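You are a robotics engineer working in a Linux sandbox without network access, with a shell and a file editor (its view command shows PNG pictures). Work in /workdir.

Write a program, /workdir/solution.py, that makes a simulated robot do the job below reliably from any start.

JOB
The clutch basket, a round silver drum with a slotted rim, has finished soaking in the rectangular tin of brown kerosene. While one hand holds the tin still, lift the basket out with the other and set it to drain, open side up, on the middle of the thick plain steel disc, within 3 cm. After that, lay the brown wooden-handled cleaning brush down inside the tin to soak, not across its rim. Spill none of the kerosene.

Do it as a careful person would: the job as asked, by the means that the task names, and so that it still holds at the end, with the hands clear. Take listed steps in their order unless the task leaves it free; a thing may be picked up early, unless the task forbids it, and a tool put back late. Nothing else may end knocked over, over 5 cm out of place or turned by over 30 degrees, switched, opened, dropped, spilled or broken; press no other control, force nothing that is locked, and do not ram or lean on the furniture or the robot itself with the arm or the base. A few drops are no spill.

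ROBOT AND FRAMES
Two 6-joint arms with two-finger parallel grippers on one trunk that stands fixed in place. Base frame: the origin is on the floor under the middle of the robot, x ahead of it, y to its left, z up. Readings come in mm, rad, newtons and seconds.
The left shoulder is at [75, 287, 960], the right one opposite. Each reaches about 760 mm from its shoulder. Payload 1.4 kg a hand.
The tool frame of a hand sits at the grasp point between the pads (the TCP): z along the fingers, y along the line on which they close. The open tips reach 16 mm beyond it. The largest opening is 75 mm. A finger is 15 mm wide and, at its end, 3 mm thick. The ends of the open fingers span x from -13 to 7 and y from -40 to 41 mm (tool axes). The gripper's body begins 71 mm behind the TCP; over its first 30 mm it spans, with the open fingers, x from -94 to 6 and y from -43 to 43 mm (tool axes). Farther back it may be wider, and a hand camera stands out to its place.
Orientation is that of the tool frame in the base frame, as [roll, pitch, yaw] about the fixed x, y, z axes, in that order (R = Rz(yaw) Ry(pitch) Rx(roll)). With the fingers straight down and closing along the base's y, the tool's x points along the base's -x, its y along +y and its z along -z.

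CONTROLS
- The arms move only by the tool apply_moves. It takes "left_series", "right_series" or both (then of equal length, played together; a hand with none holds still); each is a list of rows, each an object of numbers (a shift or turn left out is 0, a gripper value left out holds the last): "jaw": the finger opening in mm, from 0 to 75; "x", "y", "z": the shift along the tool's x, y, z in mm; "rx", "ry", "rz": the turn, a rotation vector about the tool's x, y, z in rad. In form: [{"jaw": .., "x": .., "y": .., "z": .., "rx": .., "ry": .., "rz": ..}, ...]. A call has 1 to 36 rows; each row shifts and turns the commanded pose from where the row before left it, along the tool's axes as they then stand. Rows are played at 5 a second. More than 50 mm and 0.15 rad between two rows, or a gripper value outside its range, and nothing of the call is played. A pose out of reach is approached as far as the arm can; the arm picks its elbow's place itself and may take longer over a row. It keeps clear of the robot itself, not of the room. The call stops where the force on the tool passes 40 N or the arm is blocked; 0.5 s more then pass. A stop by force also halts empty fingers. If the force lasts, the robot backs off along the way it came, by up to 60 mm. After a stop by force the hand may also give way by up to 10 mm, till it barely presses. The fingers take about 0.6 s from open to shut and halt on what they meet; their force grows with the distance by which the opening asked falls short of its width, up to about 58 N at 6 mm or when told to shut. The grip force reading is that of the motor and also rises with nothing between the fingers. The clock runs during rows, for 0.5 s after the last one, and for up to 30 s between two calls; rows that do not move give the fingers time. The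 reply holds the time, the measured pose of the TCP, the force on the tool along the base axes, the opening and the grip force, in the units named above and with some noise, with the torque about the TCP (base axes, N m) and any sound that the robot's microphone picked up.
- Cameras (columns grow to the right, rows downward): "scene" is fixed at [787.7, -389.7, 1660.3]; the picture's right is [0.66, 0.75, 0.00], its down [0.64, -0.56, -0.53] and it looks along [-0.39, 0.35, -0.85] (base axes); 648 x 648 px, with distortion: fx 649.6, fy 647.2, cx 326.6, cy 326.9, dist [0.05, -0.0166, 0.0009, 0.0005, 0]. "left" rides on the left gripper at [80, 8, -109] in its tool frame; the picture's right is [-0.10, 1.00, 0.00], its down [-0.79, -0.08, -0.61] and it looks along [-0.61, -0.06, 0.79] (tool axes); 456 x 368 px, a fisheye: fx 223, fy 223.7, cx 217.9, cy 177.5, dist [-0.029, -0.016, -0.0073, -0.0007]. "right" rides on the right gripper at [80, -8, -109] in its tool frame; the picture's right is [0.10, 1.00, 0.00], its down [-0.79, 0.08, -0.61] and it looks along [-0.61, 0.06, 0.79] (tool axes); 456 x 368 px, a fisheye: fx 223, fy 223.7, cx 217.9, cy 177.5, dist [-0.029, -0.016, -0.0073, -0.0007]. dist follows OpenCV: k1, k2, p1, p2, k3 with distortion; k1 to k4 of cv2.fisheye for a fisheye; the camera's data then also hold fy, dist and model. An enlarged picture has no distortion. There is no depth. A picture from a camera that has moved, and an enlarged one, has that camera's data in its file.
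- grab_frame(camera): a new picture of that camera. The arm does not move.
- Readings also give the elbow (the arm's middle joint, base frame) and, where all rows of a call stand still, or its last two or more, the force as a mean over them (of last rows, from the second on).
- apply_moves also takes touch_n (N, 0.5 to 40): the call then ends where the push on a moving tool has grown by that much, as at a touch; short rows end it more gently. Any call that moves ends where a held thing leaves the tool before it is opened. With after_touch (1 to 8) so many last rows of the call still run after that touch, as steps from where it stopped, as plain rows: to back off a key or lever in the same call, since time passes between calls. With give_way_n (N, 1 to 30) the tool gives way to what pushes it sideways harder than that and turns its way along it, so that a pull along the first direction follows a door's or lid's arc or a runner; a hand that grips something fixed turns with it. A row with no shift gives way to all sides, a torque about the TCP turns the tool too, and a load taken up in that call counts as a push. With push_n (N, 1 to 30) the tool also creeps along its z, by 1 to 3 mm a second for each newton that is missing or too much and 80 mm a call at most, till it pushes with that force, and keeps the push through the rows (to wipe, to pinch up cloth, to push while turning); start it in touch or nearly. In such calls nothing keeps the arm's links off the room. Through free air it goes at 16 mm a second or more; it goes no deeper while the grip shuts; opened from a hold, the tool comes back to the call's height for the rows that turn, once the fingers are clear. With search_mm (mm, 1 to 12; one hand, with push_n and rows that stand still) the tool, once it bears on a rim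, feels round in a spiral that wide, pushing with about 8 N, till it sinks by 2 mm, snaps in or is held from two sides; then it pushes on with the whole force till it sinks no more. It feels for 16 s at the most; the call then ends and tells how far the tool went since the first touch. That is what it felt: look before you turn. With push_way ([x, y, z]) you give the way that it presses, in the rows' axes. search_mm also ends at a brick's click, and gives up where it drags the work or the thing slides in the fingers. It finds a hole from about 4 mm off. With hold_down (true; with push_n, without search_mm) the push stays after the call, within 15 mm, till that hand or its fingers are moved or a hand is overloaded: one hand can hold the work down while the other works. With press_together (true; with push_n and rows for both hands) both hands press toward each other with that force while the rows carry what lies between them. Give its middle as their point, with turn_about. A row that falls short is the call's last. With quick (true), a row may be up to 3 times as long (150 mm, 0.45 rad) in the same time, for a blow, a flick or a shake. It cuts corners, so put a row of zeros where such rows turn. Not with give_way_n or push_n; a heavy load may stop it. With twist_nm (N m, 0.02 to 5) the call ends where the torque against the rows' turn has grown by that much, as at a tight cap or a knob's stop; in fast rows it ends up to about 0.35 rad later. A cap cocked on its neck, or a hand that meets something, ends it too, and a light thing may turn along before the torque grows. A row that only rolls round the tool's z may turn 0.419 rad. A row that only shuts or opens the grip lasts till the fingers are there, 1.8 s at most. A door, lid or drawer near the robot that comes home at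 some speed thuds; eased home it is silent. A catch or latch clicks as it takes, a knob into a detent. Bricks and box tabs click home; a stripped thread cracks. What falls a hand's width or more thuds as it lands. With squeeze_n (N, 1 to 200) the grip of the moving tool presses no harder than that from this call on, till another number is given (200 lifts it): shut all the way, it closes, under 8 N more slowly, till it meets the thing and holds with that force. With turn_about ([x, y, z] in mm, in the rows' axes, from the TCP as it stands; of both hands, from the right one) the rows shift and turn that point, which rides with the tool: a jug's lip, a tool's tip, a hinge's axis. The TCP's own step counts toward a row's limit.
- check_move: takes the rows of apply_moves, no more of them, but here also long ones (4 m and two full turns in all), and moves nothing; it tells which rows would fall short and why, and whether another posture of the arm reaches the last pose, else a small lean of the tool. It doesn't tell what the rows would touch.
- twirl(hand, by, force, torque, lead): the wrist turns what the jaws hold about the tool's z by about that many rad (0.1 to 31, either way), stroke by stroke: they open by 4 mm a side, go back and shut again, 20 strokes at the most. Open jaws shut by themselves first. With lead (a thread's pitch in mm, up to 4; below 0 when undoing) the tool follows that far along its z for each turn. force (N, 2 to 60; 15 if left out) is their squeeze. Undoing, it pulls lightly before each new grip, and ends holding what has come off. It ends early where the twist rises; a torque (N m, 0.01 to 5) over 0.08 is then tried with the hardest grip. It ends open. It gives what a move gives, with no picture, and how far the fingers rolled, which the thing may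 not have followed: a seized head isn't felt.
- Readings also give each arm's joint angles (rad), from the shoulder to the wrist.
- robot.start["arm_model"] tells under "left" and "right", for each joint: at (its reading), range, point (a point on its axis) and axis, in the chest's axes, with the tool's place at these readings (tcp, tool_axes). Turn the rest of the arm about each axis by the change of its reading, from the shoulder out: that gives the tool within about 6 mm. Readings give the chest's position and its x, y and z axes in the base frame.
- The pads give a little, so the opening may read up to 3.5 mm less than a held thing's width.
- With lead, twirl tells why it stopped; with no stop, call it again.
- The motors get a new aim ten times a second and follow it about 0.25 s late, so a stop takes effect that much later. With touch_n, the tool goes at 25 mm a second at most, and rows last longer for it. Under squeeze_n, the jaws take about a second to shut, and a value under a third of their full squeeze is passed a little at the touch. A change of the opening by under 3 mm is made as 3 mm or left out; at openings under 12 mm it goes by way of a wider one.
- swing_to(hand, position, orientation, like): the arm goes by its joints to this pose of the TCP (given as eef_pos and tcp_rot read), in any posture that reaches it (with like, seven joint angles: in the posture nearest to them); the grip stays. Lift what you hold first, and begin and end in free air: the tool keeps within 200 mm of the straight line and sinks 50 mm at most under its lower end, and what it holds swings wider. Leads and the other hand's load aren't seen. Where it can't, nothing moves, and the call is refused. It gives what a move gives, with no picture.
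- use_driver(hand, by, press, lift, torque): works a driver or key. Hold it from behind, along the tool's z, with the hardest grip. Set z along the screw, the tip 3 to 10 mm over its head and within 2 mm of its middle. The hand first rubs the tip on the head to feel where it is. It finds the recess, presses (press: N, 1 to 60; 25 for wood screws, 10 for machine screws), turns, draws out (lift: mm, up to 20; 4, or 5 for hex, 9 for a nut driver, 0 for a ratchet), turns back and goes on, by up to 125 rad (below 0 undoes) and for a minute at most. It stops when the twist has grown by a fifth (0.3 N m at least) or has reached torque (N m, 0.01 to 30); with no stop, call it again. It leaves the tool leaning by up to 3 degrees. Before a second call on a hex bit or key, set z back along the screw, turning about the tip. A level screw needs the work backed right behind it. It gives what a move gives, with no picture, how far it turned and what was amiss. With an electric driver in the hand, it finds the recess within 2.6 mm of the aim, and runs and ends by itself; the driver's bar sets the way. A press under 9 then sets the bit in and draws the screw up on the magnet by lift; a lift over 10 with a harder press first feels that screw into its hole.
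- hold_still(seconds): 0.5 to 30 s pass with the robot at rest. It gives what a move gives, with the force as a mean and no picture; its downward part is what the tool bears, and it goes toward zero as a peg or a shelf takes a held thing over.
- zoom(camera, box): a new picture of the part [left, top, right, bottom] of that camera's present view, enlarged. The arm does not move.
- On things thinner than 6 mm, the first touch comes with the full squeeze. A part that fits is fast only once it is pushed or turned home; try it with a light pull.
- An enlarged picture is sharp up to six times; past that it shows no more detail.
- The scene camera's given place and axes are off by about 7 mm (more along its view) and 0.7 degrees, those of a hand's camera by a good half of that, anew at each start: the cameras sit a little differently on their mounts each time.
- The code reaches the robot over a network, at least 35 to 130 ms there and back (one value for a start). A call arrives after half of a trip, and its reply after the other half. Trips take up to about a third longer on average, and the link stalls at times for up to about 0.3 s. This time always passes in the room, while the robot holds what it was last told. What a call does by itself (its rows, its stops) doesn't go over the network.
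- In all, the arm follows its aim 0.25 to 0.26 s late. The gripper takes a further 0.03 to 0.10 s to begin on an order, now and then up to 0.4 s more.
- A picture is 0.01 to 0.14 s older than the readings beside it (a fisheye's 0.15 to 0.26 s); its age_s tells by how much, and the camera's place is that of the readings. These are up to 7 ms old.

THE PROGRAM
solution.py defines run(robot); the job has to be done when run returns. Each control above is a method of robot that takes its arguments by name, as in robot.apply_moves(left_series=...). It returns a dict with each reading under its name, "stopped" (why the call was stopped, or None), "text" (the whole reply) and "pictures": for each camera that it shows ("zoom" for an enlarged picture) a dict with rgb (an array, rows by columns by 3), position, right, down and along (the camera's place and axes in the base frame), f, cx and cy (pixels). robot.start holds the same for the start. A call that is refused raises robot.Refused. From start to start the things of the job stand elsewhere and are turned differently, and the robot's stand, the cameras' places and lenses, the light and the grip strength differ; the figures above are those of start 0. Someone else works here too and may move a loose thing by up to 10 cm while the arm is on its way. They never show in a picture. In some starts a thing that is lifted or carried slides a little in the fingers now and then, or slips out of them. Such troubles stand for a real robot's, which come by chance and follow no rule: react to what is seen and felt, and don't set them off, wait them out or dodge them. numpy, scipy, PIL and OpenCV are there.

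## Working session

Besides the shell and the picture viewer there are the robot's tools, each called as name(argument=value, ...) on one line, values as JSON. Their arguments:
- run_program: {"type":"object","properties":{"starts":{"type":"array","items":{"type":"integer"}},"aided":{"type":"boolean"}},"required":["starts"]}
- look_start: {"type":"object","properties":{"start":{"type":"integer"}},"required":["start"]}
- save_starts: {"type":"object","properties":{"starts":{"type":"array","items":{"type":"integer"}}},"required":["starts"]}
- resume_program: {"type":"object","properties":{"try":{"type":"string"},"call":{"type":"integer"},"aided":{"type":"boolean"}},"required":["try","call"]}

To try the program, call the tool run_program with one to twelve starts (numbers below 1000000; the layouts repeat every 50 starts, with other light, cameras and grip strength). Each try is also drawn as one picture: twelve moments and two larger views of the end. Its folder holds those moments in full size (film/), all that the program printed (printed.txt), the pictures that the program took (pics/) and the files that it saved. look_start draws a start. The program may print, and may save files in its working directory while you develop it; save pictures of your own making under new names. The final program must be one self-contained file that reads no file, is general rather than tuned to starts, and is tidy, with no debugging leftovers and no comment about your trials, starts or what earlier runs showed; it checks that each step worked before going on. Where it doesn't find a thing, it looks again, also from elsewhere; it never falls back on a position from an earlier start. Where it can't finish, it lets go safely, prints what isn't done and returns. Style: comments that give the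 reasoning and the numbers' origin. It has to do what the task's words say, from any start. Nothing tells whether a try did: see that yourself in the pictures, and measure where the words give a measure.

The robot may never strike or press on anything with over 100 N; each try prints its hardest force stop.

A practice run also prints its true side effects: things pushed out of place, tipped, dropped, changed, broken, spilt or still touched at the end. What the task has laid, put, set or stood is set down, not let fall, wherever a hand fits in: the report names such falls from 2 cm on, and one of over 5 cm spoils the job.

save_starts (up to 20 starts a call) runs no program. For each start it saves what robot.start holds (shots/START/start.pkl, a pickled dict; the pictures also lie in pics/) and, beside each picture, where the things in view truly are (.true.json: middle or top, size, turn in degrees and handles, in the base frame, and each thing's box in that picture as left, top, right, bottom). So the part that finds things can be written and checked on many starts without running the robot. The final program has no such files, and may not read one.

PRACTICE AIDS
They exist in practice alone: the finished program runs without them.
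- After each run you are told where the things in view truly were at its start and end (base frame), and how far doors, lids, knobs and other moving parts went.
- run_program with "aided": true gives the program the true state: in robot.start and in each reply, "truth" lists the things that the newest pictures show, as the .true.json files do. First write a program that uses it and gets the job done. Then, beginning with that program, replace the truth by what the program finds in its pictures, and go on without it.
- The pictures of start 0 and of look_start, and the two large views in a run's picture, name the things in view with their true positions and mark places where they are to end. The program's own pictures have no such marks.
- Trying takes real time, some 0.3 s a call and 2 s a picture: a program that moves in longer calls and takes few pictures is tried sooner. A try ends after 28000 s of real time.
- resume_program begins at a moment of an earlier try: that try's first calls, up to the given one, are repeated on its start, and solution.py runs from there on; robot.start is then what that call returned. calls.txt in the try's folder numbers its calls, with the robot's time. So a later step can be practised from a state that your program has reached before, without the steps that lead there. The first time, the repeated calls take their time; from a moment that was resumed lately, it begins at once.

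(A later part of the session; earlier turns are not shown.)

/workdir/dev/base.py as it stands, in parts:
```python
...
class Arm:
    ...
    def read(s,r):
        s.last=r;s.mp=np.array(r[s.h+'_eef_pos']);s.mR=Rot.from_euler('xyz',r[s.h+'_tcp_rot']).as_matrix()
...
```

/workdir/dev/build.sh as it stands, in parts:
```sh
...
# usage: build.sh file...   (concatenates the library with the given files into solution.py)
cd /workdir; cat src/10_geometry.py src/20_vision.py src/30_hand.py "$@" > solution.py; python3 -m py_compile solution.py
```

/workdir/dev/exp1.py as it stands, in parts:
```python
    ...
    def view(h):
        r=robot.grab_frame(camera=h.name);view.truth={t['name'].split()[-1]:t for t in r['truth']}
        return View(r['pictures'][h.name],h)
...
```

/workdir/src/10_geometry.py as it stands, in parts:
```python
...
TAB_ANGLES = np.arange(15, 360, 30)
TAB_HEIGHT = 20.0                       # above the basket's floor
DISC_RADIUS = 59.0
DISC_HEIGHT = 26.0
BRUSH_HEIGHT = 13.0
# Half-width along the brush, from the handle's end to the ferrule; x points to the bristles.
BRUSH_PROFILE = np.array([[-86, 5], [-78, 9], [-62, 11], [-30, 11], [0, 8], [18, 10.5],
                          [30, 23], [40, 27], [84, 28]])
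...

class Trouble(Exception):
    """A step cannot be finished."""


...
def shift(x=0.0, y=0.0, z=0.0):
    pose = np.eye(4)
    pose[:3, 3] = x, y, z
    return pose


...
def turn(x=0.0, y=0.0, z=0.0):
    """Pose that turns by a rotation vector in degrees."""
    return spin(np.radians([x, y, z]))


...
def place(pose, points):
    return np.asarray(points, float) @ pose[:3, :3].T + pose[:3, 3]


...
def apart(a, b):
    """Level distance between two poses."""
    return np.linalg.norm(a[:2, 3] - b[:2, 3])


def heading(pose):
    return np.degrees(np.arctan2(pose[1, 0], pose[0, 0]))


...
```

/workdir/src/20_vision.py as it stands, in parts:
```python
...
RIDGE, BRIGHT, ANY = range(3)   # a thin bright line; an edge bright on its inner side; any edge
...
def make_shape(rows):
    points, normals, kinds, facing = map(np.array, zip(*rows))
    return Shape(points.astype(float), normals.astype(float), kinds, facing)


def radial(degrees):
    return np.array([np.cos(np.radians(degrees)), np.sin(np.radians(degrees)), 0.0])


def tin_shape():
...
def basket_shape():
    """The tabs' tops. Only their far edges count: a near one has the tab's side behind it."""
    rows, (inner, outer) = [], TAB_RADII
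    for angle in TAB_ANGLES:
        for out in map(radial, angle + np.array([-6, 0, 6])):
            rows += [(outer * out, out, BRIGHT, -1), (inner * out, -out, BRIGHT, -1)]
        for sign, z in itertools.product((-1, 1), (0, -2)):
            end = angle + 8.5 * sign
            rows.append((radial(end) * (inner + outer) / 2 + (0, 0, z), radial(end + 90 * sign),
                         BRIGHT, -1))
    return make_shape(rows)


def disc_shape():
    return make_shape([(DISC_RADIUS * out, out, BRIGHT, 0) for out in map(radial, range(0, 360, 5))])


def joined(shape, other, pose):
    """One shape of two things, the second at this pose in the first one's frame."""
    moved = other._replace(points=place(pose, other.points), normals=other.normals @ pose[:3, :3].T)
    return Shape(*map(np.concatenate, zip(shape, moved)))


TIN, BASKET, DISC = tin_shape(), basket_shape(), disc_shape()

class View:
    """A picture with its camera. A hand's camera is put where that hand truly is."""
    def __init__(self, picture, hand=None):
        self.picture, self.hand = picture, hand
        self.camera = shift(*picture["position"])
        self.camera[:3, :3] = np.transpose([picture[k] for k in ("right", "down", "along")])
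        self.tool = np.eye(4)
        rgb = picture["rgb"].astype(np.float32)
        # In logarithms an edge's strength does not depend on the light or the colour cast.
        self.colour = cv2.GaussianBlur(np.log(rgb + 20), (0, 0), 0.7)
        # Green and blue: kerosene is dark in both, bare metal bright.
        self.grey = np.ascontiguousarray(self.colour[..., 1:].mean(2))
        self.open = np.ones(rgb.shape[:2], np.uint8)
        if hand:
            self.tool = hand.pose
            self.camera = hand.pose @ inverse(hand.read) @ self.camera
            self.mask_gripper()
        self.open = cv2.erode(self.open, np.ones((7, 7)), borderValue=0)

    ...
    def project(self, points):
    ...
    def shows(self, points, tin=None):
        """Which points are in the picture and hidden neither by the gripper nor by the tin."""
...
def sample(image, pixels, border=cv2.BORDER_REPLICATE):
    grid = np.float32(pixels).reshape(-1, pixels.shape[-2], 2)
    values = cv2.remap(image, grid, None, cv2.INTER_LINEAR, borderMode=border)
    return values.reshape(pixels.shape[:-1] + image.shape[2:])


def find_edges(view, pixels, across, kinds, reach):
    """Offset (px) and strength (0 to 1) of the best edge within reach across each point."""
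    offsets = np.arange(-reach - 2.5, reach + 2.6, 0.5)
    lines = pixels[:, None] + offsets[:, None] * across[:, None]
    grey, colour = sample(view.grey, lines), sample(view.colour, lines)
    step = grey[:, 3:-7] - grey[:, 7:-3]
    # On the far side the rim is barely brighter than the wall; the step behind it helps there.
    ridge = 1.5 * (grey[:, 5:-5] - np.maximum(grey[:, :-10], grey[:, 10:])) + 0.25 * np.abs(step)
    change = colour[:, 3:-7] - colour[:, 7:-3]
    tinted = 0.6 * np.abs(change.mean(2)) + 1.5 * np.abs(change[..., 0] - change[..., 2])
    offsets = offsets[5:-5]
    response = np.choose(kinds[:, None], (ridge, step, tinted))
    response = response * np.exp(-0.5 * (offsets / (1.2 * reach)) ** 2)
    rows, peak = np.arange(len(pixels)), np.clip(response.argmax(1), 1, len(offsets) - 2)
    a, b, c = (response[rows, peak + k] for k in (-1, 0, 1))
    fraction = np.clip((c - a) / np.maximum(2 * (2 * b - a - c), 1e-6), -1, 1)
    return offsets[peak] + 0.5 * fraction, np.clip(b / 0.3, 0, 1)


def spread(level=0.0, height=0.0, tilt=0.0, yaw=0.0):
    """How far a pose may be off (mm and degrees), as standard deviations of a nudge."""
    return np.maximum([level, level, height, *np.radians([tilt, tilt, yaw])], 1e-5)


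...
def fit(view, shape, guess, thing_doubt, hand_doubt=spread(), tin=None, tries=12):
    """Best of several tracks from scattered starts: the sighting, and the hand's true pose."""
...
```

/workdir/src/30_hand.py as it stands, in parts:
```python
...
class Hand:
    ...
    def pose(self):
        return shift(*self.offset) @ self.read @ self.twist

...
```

View /workdir/dev/a.png

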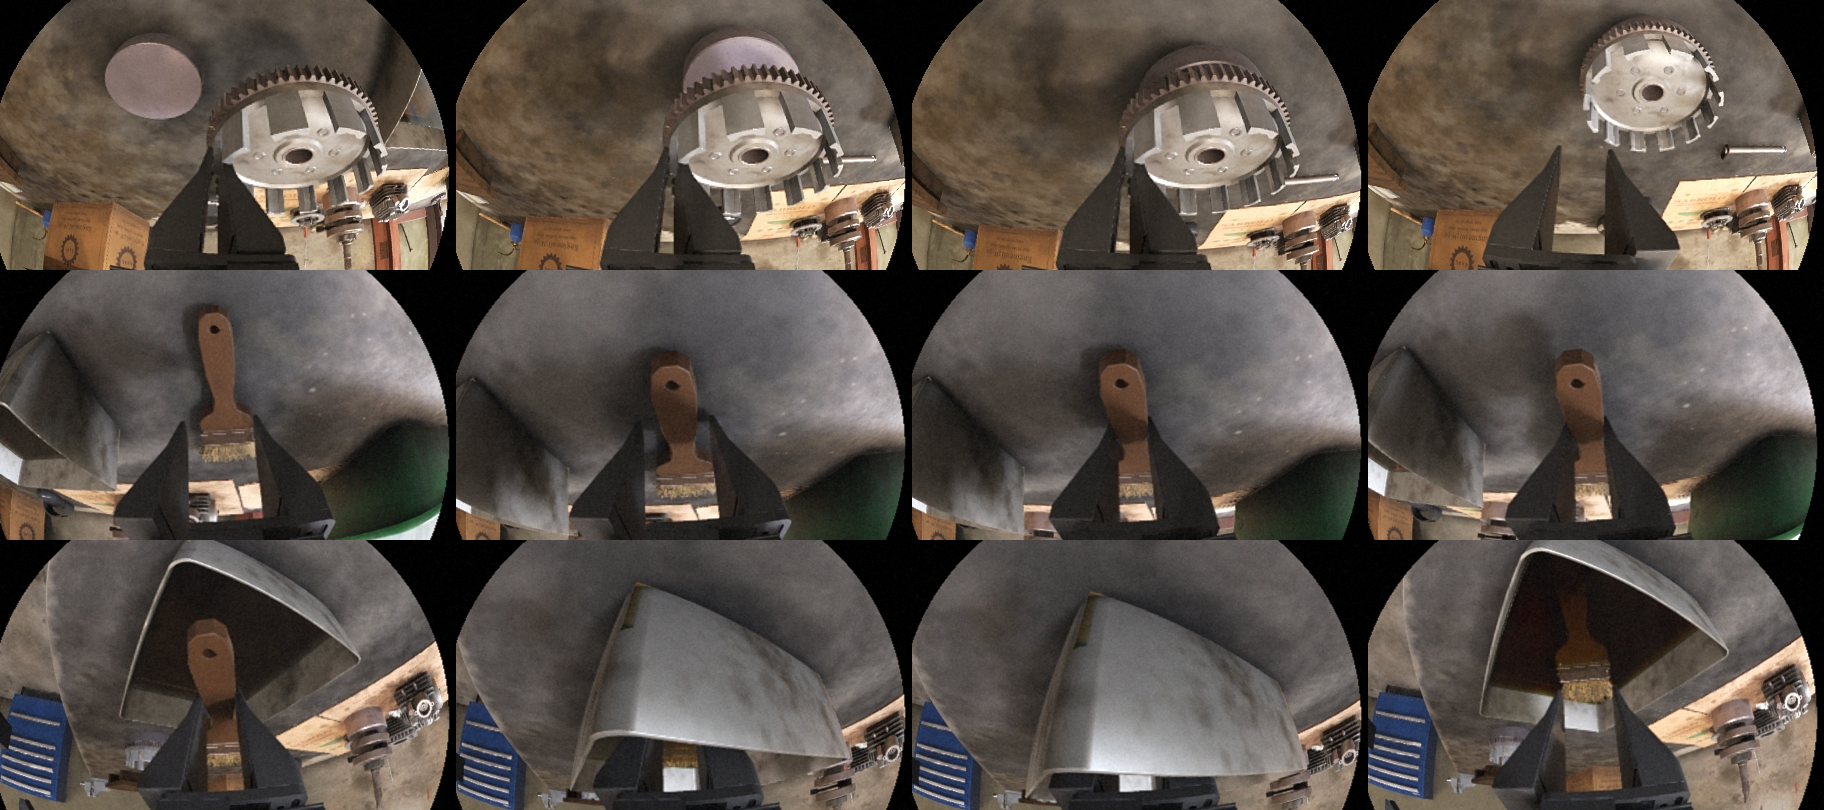

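```bash
cd /workdir; python3 - <<'E'
s=open('src/20_vision.py').read()
s=s.replace('''                         BRIGHT, -1))
    return make_shape(rows)
''','''                         BRIGHT, -1))
    # The dark bore in the hub tells the basket from the disc, which is as wide as its rim.
    rows += [(10.5 * out - (0, 0, 19), -out, BRIGHT, 0) for out in map(radial, range(0, 360, 30))]
    return make_shape(rows)
''')
s=s.replace('''def joined(''','''def brush_shape():
    """Outline of handle and ferrule: the upper edge all round, the lower one where it shows."""
    half = np.r_[[[BRUSH_PROFILE[0, 0], 0]], BRUSH_PROFILE]
    rows = []
    for (a, b), side in itertools.product(zip(half, half[1:]), (-1, 1)):
        length = np.linalg.norm(b - a)
        out = np.array([a[1] - b[1], side * (b[0] - a[0]), 0]) / length
        count = int(length / 4) + 1
        for part in (np.arange(count) + 0.5) / count:
            x, y = a + (b - a) * part
            rows += [((x, side * y, 0), out, ANY, 0), ((x, side * y, -10), out, ANY, 1)]
    # The hanging hole fixes the place along the handle when the head is behind the fingers.
    rows += [(3 * out - (72, 0, 0), -out, BRIGHT, 0) for out in map(radial, range(0, 360, 45))]
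    return make_shape(rows)


def joined(''')
s=s.replace("TIN, BASKET, DISC = tin_shape(), basket_shape(), disc_shape()","TIN, BASKET, DISC, BRUSH = tin_shape(), basket_shape(), disc_shape(), brush_shape()")
s=s.replace('''        # Green and blue: kerosene is dark in both, bare metal bright.
        self.grey = np.ascontiguousarray(self.colour[..., 1:].mean(2))
''','')
a=s.index('def find_edges');b=s.index('    response = response * np.exp')
s=s[:a]+'''def edge_responses(colour_at):
    """Strength of each kind of edge, from the colours at offsets (px) along its normal."""
    def grey(colour):
        return (colour[..., 1] + colour[..., 2]) / 2    # kerosene is dark in green and blue
    change = colour_at(-1) - colour_at(1)
    step = grey(change)
    flanks = np.maximum(grey(colour_at(-2.5)), grey(colour_at(2.5)))
    # On the far side the rim is barely brighter than the wall; the step behind it helps there.
    ridge = 1.5 * (grey(colour_at(0)) - flanks) + 0.25 * np.abs(step)
    # Brown wood can be as bright as the grey bench: red against blue tells them apart.
    tinted = 0.6 * np.abs(step) + 1.5 * np.abs(change[..., 0] - change[..., 2])
    return ridge, step, tinted


def find_edges(view, pixels, across, kinds, reach):
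    """Offset (px) and strength (0 to 1) of the best edge within reach across each point."""
    offsets = np.arange(-reach, reach + 0.1, 0.5)
    response = np.choose(kinds[:, None], edge_responses(
        lambda k: sample(view.colour, pixels[:, None] + (offsets + k)[:, None] * across[:, None])))
'''+s[b:]
s+='''
def search(view, shape, height, yaws, area=WORK_AREA, tin=None, count=3):
    """Likeliest poses of a level thing with its top at this height, anywhere in the area.

    The picture is redrawn as seen from above on that level, where the outline has its true
    size; its edges then vote for each place on a 2.5 mm grid and each yaw.
    """
    cell, margin = 2.5, 48                  # the margin, in cells, holds the longest outline
    (x0, x1), (y0, y1) = area
    xs = x0 + cell * np.arange(-margin, (x1 - x0) // cell + margin, 0.5)
    ys = y0 + cell * np.arange(-margin, (y1 - y0) // cell + margin, 0.5)
    plane = np.stack([*np.meshgrid(xs, ys), np.full((len(ys), len(xs)), height)], -1)
    top = sample(view.colour, view.project(plane))
    shown = view.shows(plane[::2, ::2], tin)
    grid = np.moveaxis(np.indices(top.shape[:2], np.float32)[::-1], 0, -1)
    responses = [edge_responses(lambda k: sample(top, grid + np.float32(k * radial(angle)[:2])))
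                 for angle in range(0, 360, 20)]
    votes = {}
    for way, kind in itertools.product(range(18), set(shape.kinds)):
        # Taking off the response along the edge keeps clutter from voting for everything.
        along = np.maximum(responses[(way + 4) % 18][kind], responses[(way + 14) % 18][kind])
        strength = np.clip((responses[way][kind] - np.maximum(along, 0)) / 0.25, 0, 1)
        strength = cv2.dilate(np.float32(strength), np.ones((5, 5)))[::2, ::2]
        votes[way, kind] = np.where(shown, strength, np.float32(0.25))
    level = shape.points[:, 2] > -1
    rows, columns = np.subtract(shown.shape, 2 * margin)
    best, best_yaw = np.zeros((rows, columns), np.float32), np.zeros((rows, columns))
    for yaw in yaws:
        steps = np.rint(place(turn(z=yaw), shape.points[level]) / cell).astype(int) + margin
        normals = place(turn(z=yaw), shape.normals[level])
        ways = np.rint(np.degrees(np.arctan2(normals[:, 1], normals[:, 0])) / 20).astype(int) % 18
        total = sum(votes[way, kind][j:j + rows, i:i + columns]
                    for (i, j, _), way, kind in zip(steps, ways, shape.kinds[level]))
        best_yaw[total > best] = yaw
        best = np.maximum(best, total)
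    poses = []
    for _ in range(count):
        j, i = np.unravel_index(best.argmax(), best.shape)
        poses.append(shift(x0 + i * cell, y0 + j * cell, height) @ turn(z=best_yaw[j, i]))
        cv2.circle(best, (int(i), int(j)), 8, 0, -1)
    return poses

'''
open('src/20_vision.py','w').write(s)
s=open('src/10_geometry.py').read()
s=s.replace("BRUSH_HEIGHT = 13.0","BRUSH_HEIGHT = 12.0").replace("TAB_HEIGHT = 20.0 ","TAB_HEIGHT = 24.0 ")
s=s.replace("\n\nclass Trouble","\nWORK_AREA = ((280, 800), (-600, 600))   # x and y of the part of the bench that the arms reach\n\n\nclass Trouble")
open('src/10_geometry.py','w').write(s)
E
cat > dev/lib.py <<'E'
import sys,pickle,time,json,glob,os
from PIL import Image
exec(''.join(open(f'/workdir/src/{f}.py').read() for f in('10_geometry','20_vision','30_hand')))
np.set_printoptions(precision=1,suppress=True,linewidth=170)
def load(f):
    c=json.load(open(f.replace('.png','.json')))
    c={k:(np.array(v) if isinstance(v,list) else v) for k,v in c.items()}
    c['rgb']=np.array(Image.open(f).convert('RGB'));return c
def draw(v,shape,pose,im=None,col=(0,255,0),k=1):
    im=cv2.resize(v.picture['rgb'],None,fx=k,fy=k,interpolation=cv2.INTER_CUBIC) if im is None else im
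    for p in (v.project(place(pose,shape.points))+.5)*k-.5: cv2.circle(im,(int(round(p[0])),int(round(p[1]))),0,col,-1)
    return im
E
cat > dev/t_scene.py <<'E'
from lib import *
for s in map(int,sys.argv[1:]):
    st=pickle.load(open(f'shots/{s}/start.pkl','rb'));T={t['name'].split()[-1]:t for t in json.load(open(f'shots/{s}/pics/000_scene.true.json'))['things']}
    v=View(st['pictures']['scene']);out=[];tin=None;t0=time.time()
    for n,shape,z,yaws in(('tin',TIN,835,range(-90,90,3)),('basket',BASKET,807,range(-15,15,5)),('disc',DISC,786,[0]),('brush',BRUSH,772,range(0,360,4))):
        area=WORK_AREA if n!='basket' else [(c-40,c+40) for c in tin[:2,3]]
        S=[fit(v,shape,p,spread(3,3,.7,2),tin=tin,tries=2)[0] for p in search(v,shape,z,yaws,area,tin=tin,count=4)]
        S.sort(key=lambda s:-s.score*s.seen**.5);b=S[0]
        if n=='tin':tin=b.pose
        other=max([x.score*x.seen**.5 for x in S if apart(x.pose,b.pose)>15]+[0])
        e=b.pose[:2,3]-T[n]['centre'][:2];dy=(heading(b.pose)-(T[n]['yaw'] if n=='brush' else 0)+180)%360-180
        out.append(f"{n[:2]} {b.score*b.seen**.5:.2f}/{other:.2f} {e[0]:3.0f},{e[1]:3.0f}"+(f" {dy:4.1f}" if n!='disc' else ''))
    print(f'{s:2d}',' | '.join(out),f'{time.time()-t0:.0f}s',flush=True)
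E
(python3 dev/t_scene.py $(seq 0 19) > dev/o1.txt &  python3 dev/t_scene.py $(seq 20 39) > dev/o2.txt; wait); cat dev/o1.txt dev/o2.txt
```

```text
Traceback (most recent call last):
  File "/workdir/dev/t_scene.py", line 7, in <module>
    S=[fit(v,shape,p,spread(3,3,.7,2),tin=tin,tries=2)[0] for p in search(v,shape,z,yaws,area,tin=tin,count=4)]
                                                                   ~~~~~~^^^^^^^^^^^^^^^^^^^^^^^^^^^^^^^^^^^^^
  File "<string>", line 373, in search
ValueError: operands could not be broadcast together with shapes (480,208) (480,0) 
Traceback (most recent call last):
  File "/workdir/dev/t_scene.py", line 7, in <module>
    S=[fit(v,shape,p,spread(3,3,.7,2),tin=tin,tries=2)[0] for p in search(v,shape,z,yaws,area,tin=tin,count=4)]
                                                                   ~~~~~~^^^^^^^^^^^^^^^^^^^^^^^^^^^^^^^^^^^^^
  File "<string>", line 373, in search
ValueError: operands could not be broadcast together with shapes (480,208) (480,0) 
```

```bash
cd /workdir; python3 - <<'E'
s=open('src/20_vision.py').read()
s=s.replace("    cell, margin = 2.5, 48                  # the margin, in cells, holds the longest outline\n","    cell = 2.5\n    margin = int(np.linalg.norm(shape.points, axis=1).max() / cell) + 2\n")
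open('src/20_vision.py','w').write(s)
E
(python3 dev/t_scene.py $(seq 0 19) > dev/o1.txt &  python3 dev/t_scene.py $(seq 20 39) > dev/o2.txt; wait); cat dev/o1.txt dev/o2.txt
```

```text
 0 ti 0.95/0.48  -4, -8 -0.4 | ba 0.57/0.16  -5, -9 -0.0 | di 0.70/0.32  -9,-14 | br 0.78/0.41  -3, -9  0.0 3s
 1 ti 0.85/0.44   3, -2 -0.1 | ba 0.72/0.14   4, -3 -0.2 | di 0.94/0.25   1, -3 | br 0.83/0.50   8, -9  0.1 3s
 2 ti 0.66/0.43  -0,-12  0.1 | ba 0.57/0.11  -0,-13  0.1 | di 0.89/0.35   1,-19 | br 0.88/0.49  -2, -5 -0.1 3s
 3 ti 0.56/0.42   8, 16  0.1 | ba 0.88/0.14   7, 17 -0.0 | di 0.91/0.26   8, 20 | br 0.65/0.32  11, 17  0.2 3s
 4 ti 0.73/0.43   1, -4 -0.4 | ba 0.75/0.09   1, -6 -0.5 | di 0.96/0.24  -3, -6 | br 0.79/0.49  -0, -7 -0.2 3s
 5 ti 0.67/0.47   2, -1 -0.0 | ba 0.84/0.15   4, -3 -0.2 | di 0.70/0.25   4, -1 | br 0.77/0.30   4, -7  1.0 3s
 6 ti 0.96/0.48 -10, -1  0.6 | ba 0.69/0.18  -9, -2  0.5 | di 0.98/0.36  -7, -4 | br 0.75/0.50 -17,  1  0.0 3s
 7 ti 0.71/0.42 -12,  3 -0.1 | ba 0.76/0.08 -11,  3  0.0 | di 0.96/0.27 -12,  4 | br 0.72/0.40 -12,  7 -0.8 3s
 8 ti 0.58/0.25   9, -4 -0.4 | ba 0.89/0.26  11, -4 -0.5 | di 0.85/0.36   8, -1 | br 0.67/0.39  12, -8  3.0 3s
 9 ti 0.85/0.41  -2,  2  0.4 | ba 0.72/0.09  -2,  1  0.3 | di 0.97/0.24   2,  0 | br 0.78/0.46  -5,  4  1.1 3s
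10 ti 0.92/0.44 -13, -4  0.5 | ba 0.67/0.13 -13, -4  0.7 | di 0.95/0.26  -8, -7 | br 0.83/0.37 -15, -1 -1.0 3s
11 ti 0.94/0.46  -8,  6  0.1 | ba 0.53/0.14  -8,  5  0.1 | di 0.88/0.32  -6, -0 | br 0.90/0.46  -4, 10 -0.4 3s
12 ti 0.46/0.43  -6, -5  0.4 | ba 0.88/0.12  -5, -3  0.4 | di 0.85/0.23  -4,  1 | br 0.75/0.48  -4, -5 -0.1 3s
13 ti 0.67/0.46  17,  7 -1.3 | ba 0.59/0.15  17,  5 -0.8 | di 0.84/0.27  10, -4 | br 0.38/0.35  12,-325 166.1 3s
14 ti 0.85/0.48  -2, -2 -0.2 | ba 0.76/0.15  -2, -2 -0.4 | di 0.97/0.24  -4, -3 | br 0.80/0.51   1, -3  0.2 3s
15 ti 0.87/0.44  -2, 11  0.2 | ba 0.73/0.32  -2, 11  0.1 | di 0.98/0.35  -0,  8 | br 0.39/0.35 153,-281 -70.7 3s
16 ti 0.77/0.49  -4, -8  0.1 | ba 0.82/0.17  -4, -8  0.3 | di 0.92/0.24  -3, -7 | br 0.75/0.29  -1, -8 -1.6 3s
17 ti 0.96/0.46   0,  4 -0.1 | ba 0.60/0.13  -0,  4  0.2 | di 0.98/0.35   1,  0 | br 0.88/0.35  -5,  8  0.4 3s
18 ti 0.54/0.33   7, 15 -0.4 | ba 0.88/0.19   7, 16  0.1 | di 0.89/0.30   7, 20 | br 0.76/0.38   7, 19  0.1 3s
19 ti 0.70/0.42 -17, -8 -0.3 | ba 0.71/0.15 -17, -9 -0.2 | di 0.93/0.32 -18, -9 | br 0.73/0.34 -20, -4 -0.6 3s
20 ti 0.94/0.46  -0, 19 -0.6 | ba 0.54/0.18  -2, 20 -0.3 | di 0.98/0.22   0, 16 | br 0.86/0.49  -0, 25 -1.8 3s
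21 ti 0.73/0.55  -5, 15 -0.7 | ba 0.69/0.18  -4, 16 -0.5 | di 0.82/0.27  -6, 19 | br 0.81/0.28  -3, 23 -1.5 3s
22 ti 0.67/0.42  -1, 14  0.2 | ba 0.82/0.10  -1, 11 -0.2 | di 0.68/0.23  -0, 14 | br 0.72/0.44   0, 11  1.5 3s
23 ti 0.84/0.47 -11,  3  0.4 | ba 0.48/0.12 -11,  2  0.2 | di 0.95/0.20  -8,  1 | br 0.76/0.41 -17, 10  0.2 3s
24 ti 0.55/0.34   2, -3 -0.1 | ba 0.82/0.14   4, -2  0.2 | di 0.95/0.29   4, -2 | br 0.84/0.44   2, -0 -0.8 3s
25 ti 0.69/0.42  -4,  3 -0.8 | ba 0.76/0.19  -3,  3 -0.4 | di 0.97/0.30  -6,  2 | br 0.79/0.47  -3,  3 -0.3 3s
26 ti 0.70/0.47   9,-13 -0.1 | ba 0.82/0.13  11,-15 -0.1 | di 0.88/0.28  10,-13 | br 0.77/0.29  12,-15 -0.5 3s
27 ti 0.91/0.45  21, -4 -0.8 | ba 0.81/0.20  22, -6 -0.8 | di 0.97/0.41  17, -5 | br 0.77/0.46  28, -6 -0.5 3s
28 ti 0.93/0.44  -4,  6  0.1 | ba 0.71/0.18  -4,  6  0.2 | di 0.96/0.24  -2,  4 | br 0.81/0.34  -5, 14 -0.6 3s
29 ti 0.94/0.48   8,  8 -0.4 | ba 0.67/0.17   8,  6 -0.3 | di 0.97/0.23   7,  5 | br 0.88/0.56   7,  7  0.4 3s
30 ti 0.69/0.40   3,  5  0.3 | ba 0.80/0.19   4,  7  0.5 | di 0.92/0.28   7,  9 | br 0.80/0.40   5,  8 -0.1 3s
31 ti 0.92/0.47  -4,  3  0.2 | ba 0.63/0.18  -4,  4  0.1 | di 0.96/0.25  -1, -0 | br 0.87/0.46  -4,  6  0.5 3s
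32 ti 0.86/0.43   7, -2 -0.2 | ba 0.53/0.11   6, -3 -0.0 | di 0.92/0.25   4, -6 | br 0.81/0.44   7, -2  0.3 3s
33 ti 0.66/0.29   2, -5 -0.7 | ba 0.83/0.16   3, -4 -0.3 | di 0.93/0.21   1, -1 | br 0.81/0.47   3, -5  0.1 3s
34 ti 0.44/0.42   3,  2 -1.0 | ba 0.87/0.18   4,  5 -0.8 | di 0.64/0.22  -2, 11 | br 0.75/0.48  12, -1 -1.4 3s
35 ti 0.45/0.43  18,  7 -0.2 | ba 0.86/0.14  19,  4 -0.3 | di 0.64/0.26  18, 10 | br 0.74/0.47  20,  2 -0.0 3s
36 ti 0.73/0.48   6,  1 -0.0 | ba 0.62/0.14   8,  2  0.1 | di 0.97/0.26   9,  1 | br 0.80/0.52  10,  4 -0.1 4s
37 ti 0.62/0.42   2,-10  0.6 | ba 0.80/0.14   2, -8  0.5 | di 0.89/0.24   3, -7 | br 0.82/0.52  -1, -8 -0.3 3s
38 ti 0.61/0.46   4, 13 -0.4 | ba 0.79/0.15   4, 14 -0.4 | di 0.95/0.27   1, 17 | br 0.81/0.29   4, 13 -0.0 3s
39 ti 0.89/0.43 -13,  3 -0.2 | ba 0.73/0.20 -13,  2 -0.2 | di 0.96/0.25 -14, -0 | br 0.86/0.35 -10,  5 -1.9 3s
```

```bash
cd /workdir; python3 - <<'E'
import sys;sys.path.insert(0,'dev')
from lib import *
ims=[]
for s,n in((13,'brush'),(15,'brush'),(8,'brush'),(12,'tin'),(35,'tin')):
    st=pickle.load(open(f'shots/{s}/start.pkl','rb'));T={t['name'].split()[-1]:t for t in json.load(open(f'shots/{s}/pics/000_scene.true.json'))['things']}
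    v=View(st['pictures']['scene']);p=shift(*T[n]['centre'][:2],772 if n=='brush' else 835)@turn(z=T[n]['yaw'] if n=='brush' else 0)
    sh=BRUSH if n=='brush' else TIN
    f=fit(v,sh,p,spread(12,3,.7,2),tries=20)[0];print(s,f.score,f.seen,f.pose[:3,3]-p[:3,3])
    u=v.project(p[:3,3]).astype(int);w=60 if n=='brush' else 90
    ims.append(cv2.resize(v.picture['rgb'][u[1]-w:u[1]+w,u[0]-w:u[0]+w],(360,360),interpolation=cv2.INTER_CUBIC))
Image.fromarray(np.hstack(ims)).save('dev/a.png')
E
```

```text
13 0.3037041411307283 1.0 [18.7  1.4  0.6]
15 0.7102657514440076 1.0 [-3.9 14.1  1. ]
8 0.6951077930013736 1.0 [ 9.  -5.8 -0.4]
12 0.4635885716606298 1.0 [-6.5 -5.5  0. ]
35 0.4618526772391722 1.0 [17.4  1.5 -0.4]
```

View /workdir/dev/a.png

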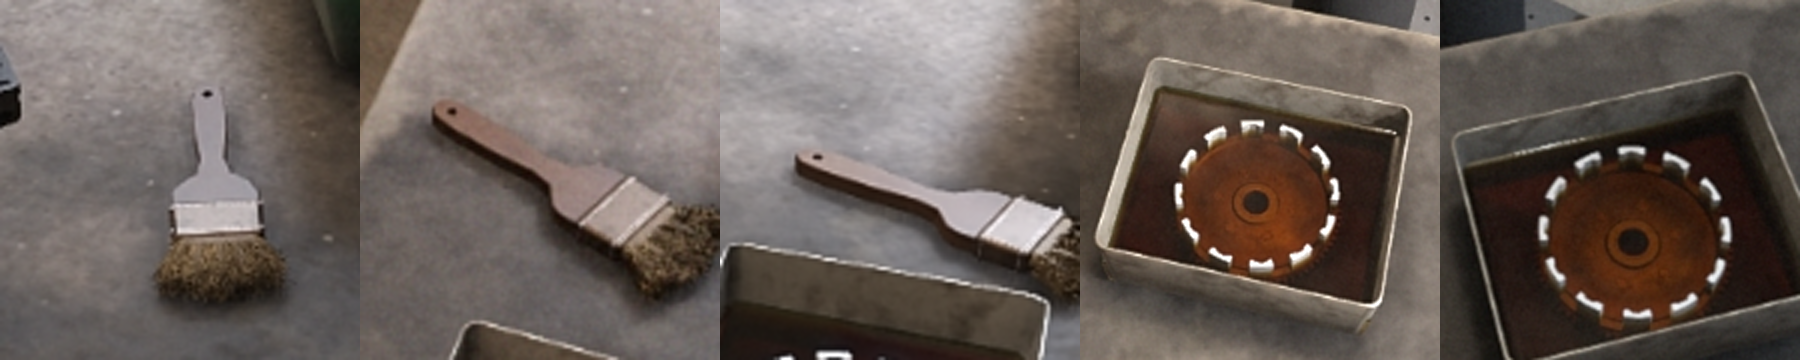

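```bash
cd /workdir; ls; ls dev src runs; cat dev/build.sh; cat src/10_geometry.py
```

```text
__pycache__
dev
pics
runs
shots
solution.py
src
start0
dev:
a.png
base.py
build.sh
exp1.py
fit.py
geo.py
kin.py
lag.py
lib.py
m0.png
m18.png
m27.png
m36.png
m9.png
mont.py
o1.txt
o2.txt
plan.py
plan2.py
t_scene.py
tab.py

runs:
002_start1
004_start0
005_start0
005_start17
005_start4
005_start9
006_start17
007_start17
007_start4
007_start9

src:
10_geometry.py
20_vision.py
30_hand.py
#!/bin/bash
# usage: build.sh file...   (concatenates the library with the given files into solution.py)
cd /workdir; cat src/10_geometry.py src/20_vision.py src/30_hand.py "$@" > solution.py; python3 -m py_compile solution.py
import itertools
from collections import namedtuple

import cv2
import numpy as np
from scipy.spatial.transform import Rotation

# Sizes of the things in mm, measured on enlarged pictures. A thing's pose is a 4 x 4 matrix
# in the base frame, with its origin in the middle of its top.
BENCH_Z = 760.0
TIN_HALF = np.array([85.3, 105.3])      # to the middle of the rolled rim; the long side is y
TIN_HEIGHT = 75.0
TIN_FLOOR = 3.0                         # inner floor above the bench
BASKET_HEIGHT = 43.0
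BASKET_RADIUS = 67.0                    # of the gear ring at its foot
TAB_RADII = (57.0, 61.5)                # the slotted rim: twelve tabs, 17 degrees wide
TAB_ANGLES = np.arange(15, 360, 30)
TAB_HEIGHT = 24.0                       # above the basket's floor
DISC_RADIUS = 59.0
DISC_HEIGHT = 26.0
BRUSH_HEIGHT = 12.0
# Half-width along the brush, from the handle's end to the ferrule; x points to the bristles.
BRUSH_PROFILE = np.array([[-86, 5], [-78, 9], [-62, 11], [-30, 11], [0, 8], [18, 10.5],
                          [30, 23], [40, 27], [84, 28]])
BRISTLE_END = (120.0, 36.0)             # the splayed bristles: x and half-width

WORK_AREA = ((280, 800), (-600, 600))   # x and y of the part of the bench that the arms reach


class Trouble(Exception):
    """A step cannot be finished."""


# ---------------------------------------------------------------------------------- poses

def shift(x=0.0, y=0.0, z=0.0):
    pose = np.eye(4)
    pose[:3, 3] = x, y, z
    return pose


def spin(vector):
    """Pose that turns by a rotation vector (rad)."""
    pose = np.eye(4)
    pose[:3, :3] = cv2.Rodrigues(np.asarray(vector, float))[0]
    return pose


def turn(x=0.0, y=0.0, z=0.0):
    """Pose that turns by a rotation vector in degrees."""
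    return spin(np.radians([x, y, z]))


def inverse(pose):
    return np.linalg.inv(pose)


def place(pose, points):
    return np.asarray(points, float) @ pose[:3, :3].T + pose[:3, 3]


def nudge(pose, step, pivot):
    """The pose turned by step[3:] about the pivot and shifted by step[:3], in base axes."""
    return shift(*(pivot + step[:3])) @ spin(step[3:]) @ shift(*-pivot) @ pose


def difference(a, b):
    """Shift (mm) and turn (rad) in base axes that take pose a to pose b."""
    return np.r_[b[:3, 3] - a[:3, 3], Rotation.from_matrix(b[:3, :3] @ a[:3, :3].T).as_rotvec()]


def between(a, b, part):
    return nudge(a, difference(a, b) * part, a[:3, 3])


def apart(a, b):
    """Level distance between two poses."""
    return np.linalg.norm(a[:2, 3] - b[:2, 3])


def heading(pose):
    return np.degrees(np.arctan2(pose[1, 0], pose[0, 0]))


def slant(pose):
    return np.degrees(np.arccos(np.clip(pose[2, 2], -1, 1)))


def raised(pose, height):
    return shift(z=height) @ pose


def pointing(azimuth, tilt, lean=0.0):
    """Tool axes with the fingers tilted from straight down toward the azimuth.

    The tilt is about the closing line, so the pads stay upright; a lean tips them sideways.
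    """
    return turn(z=azimuth) @ turn(x=lean) @ turn(y=180 - tilt)


def beside_tin(tin, points):
    """Level distance of points from the tin's wall (below 0 inside), and height over its rim."""
    local = place(inverse(tin), points)
    over = np.abs(local[..., :2]) - TIN_HALF
    return np.linalg.norm(np.maximum(over, 0), axis=-1) + np.minimum(over.max(-1), 0), local[..., 2]


def tin_gap(tin, points):
    """Distance of points from the tin's walls."""
    level, height = beside_tin(tin, points)
    return np.hypot(level, np.maximum(height, 0))
```

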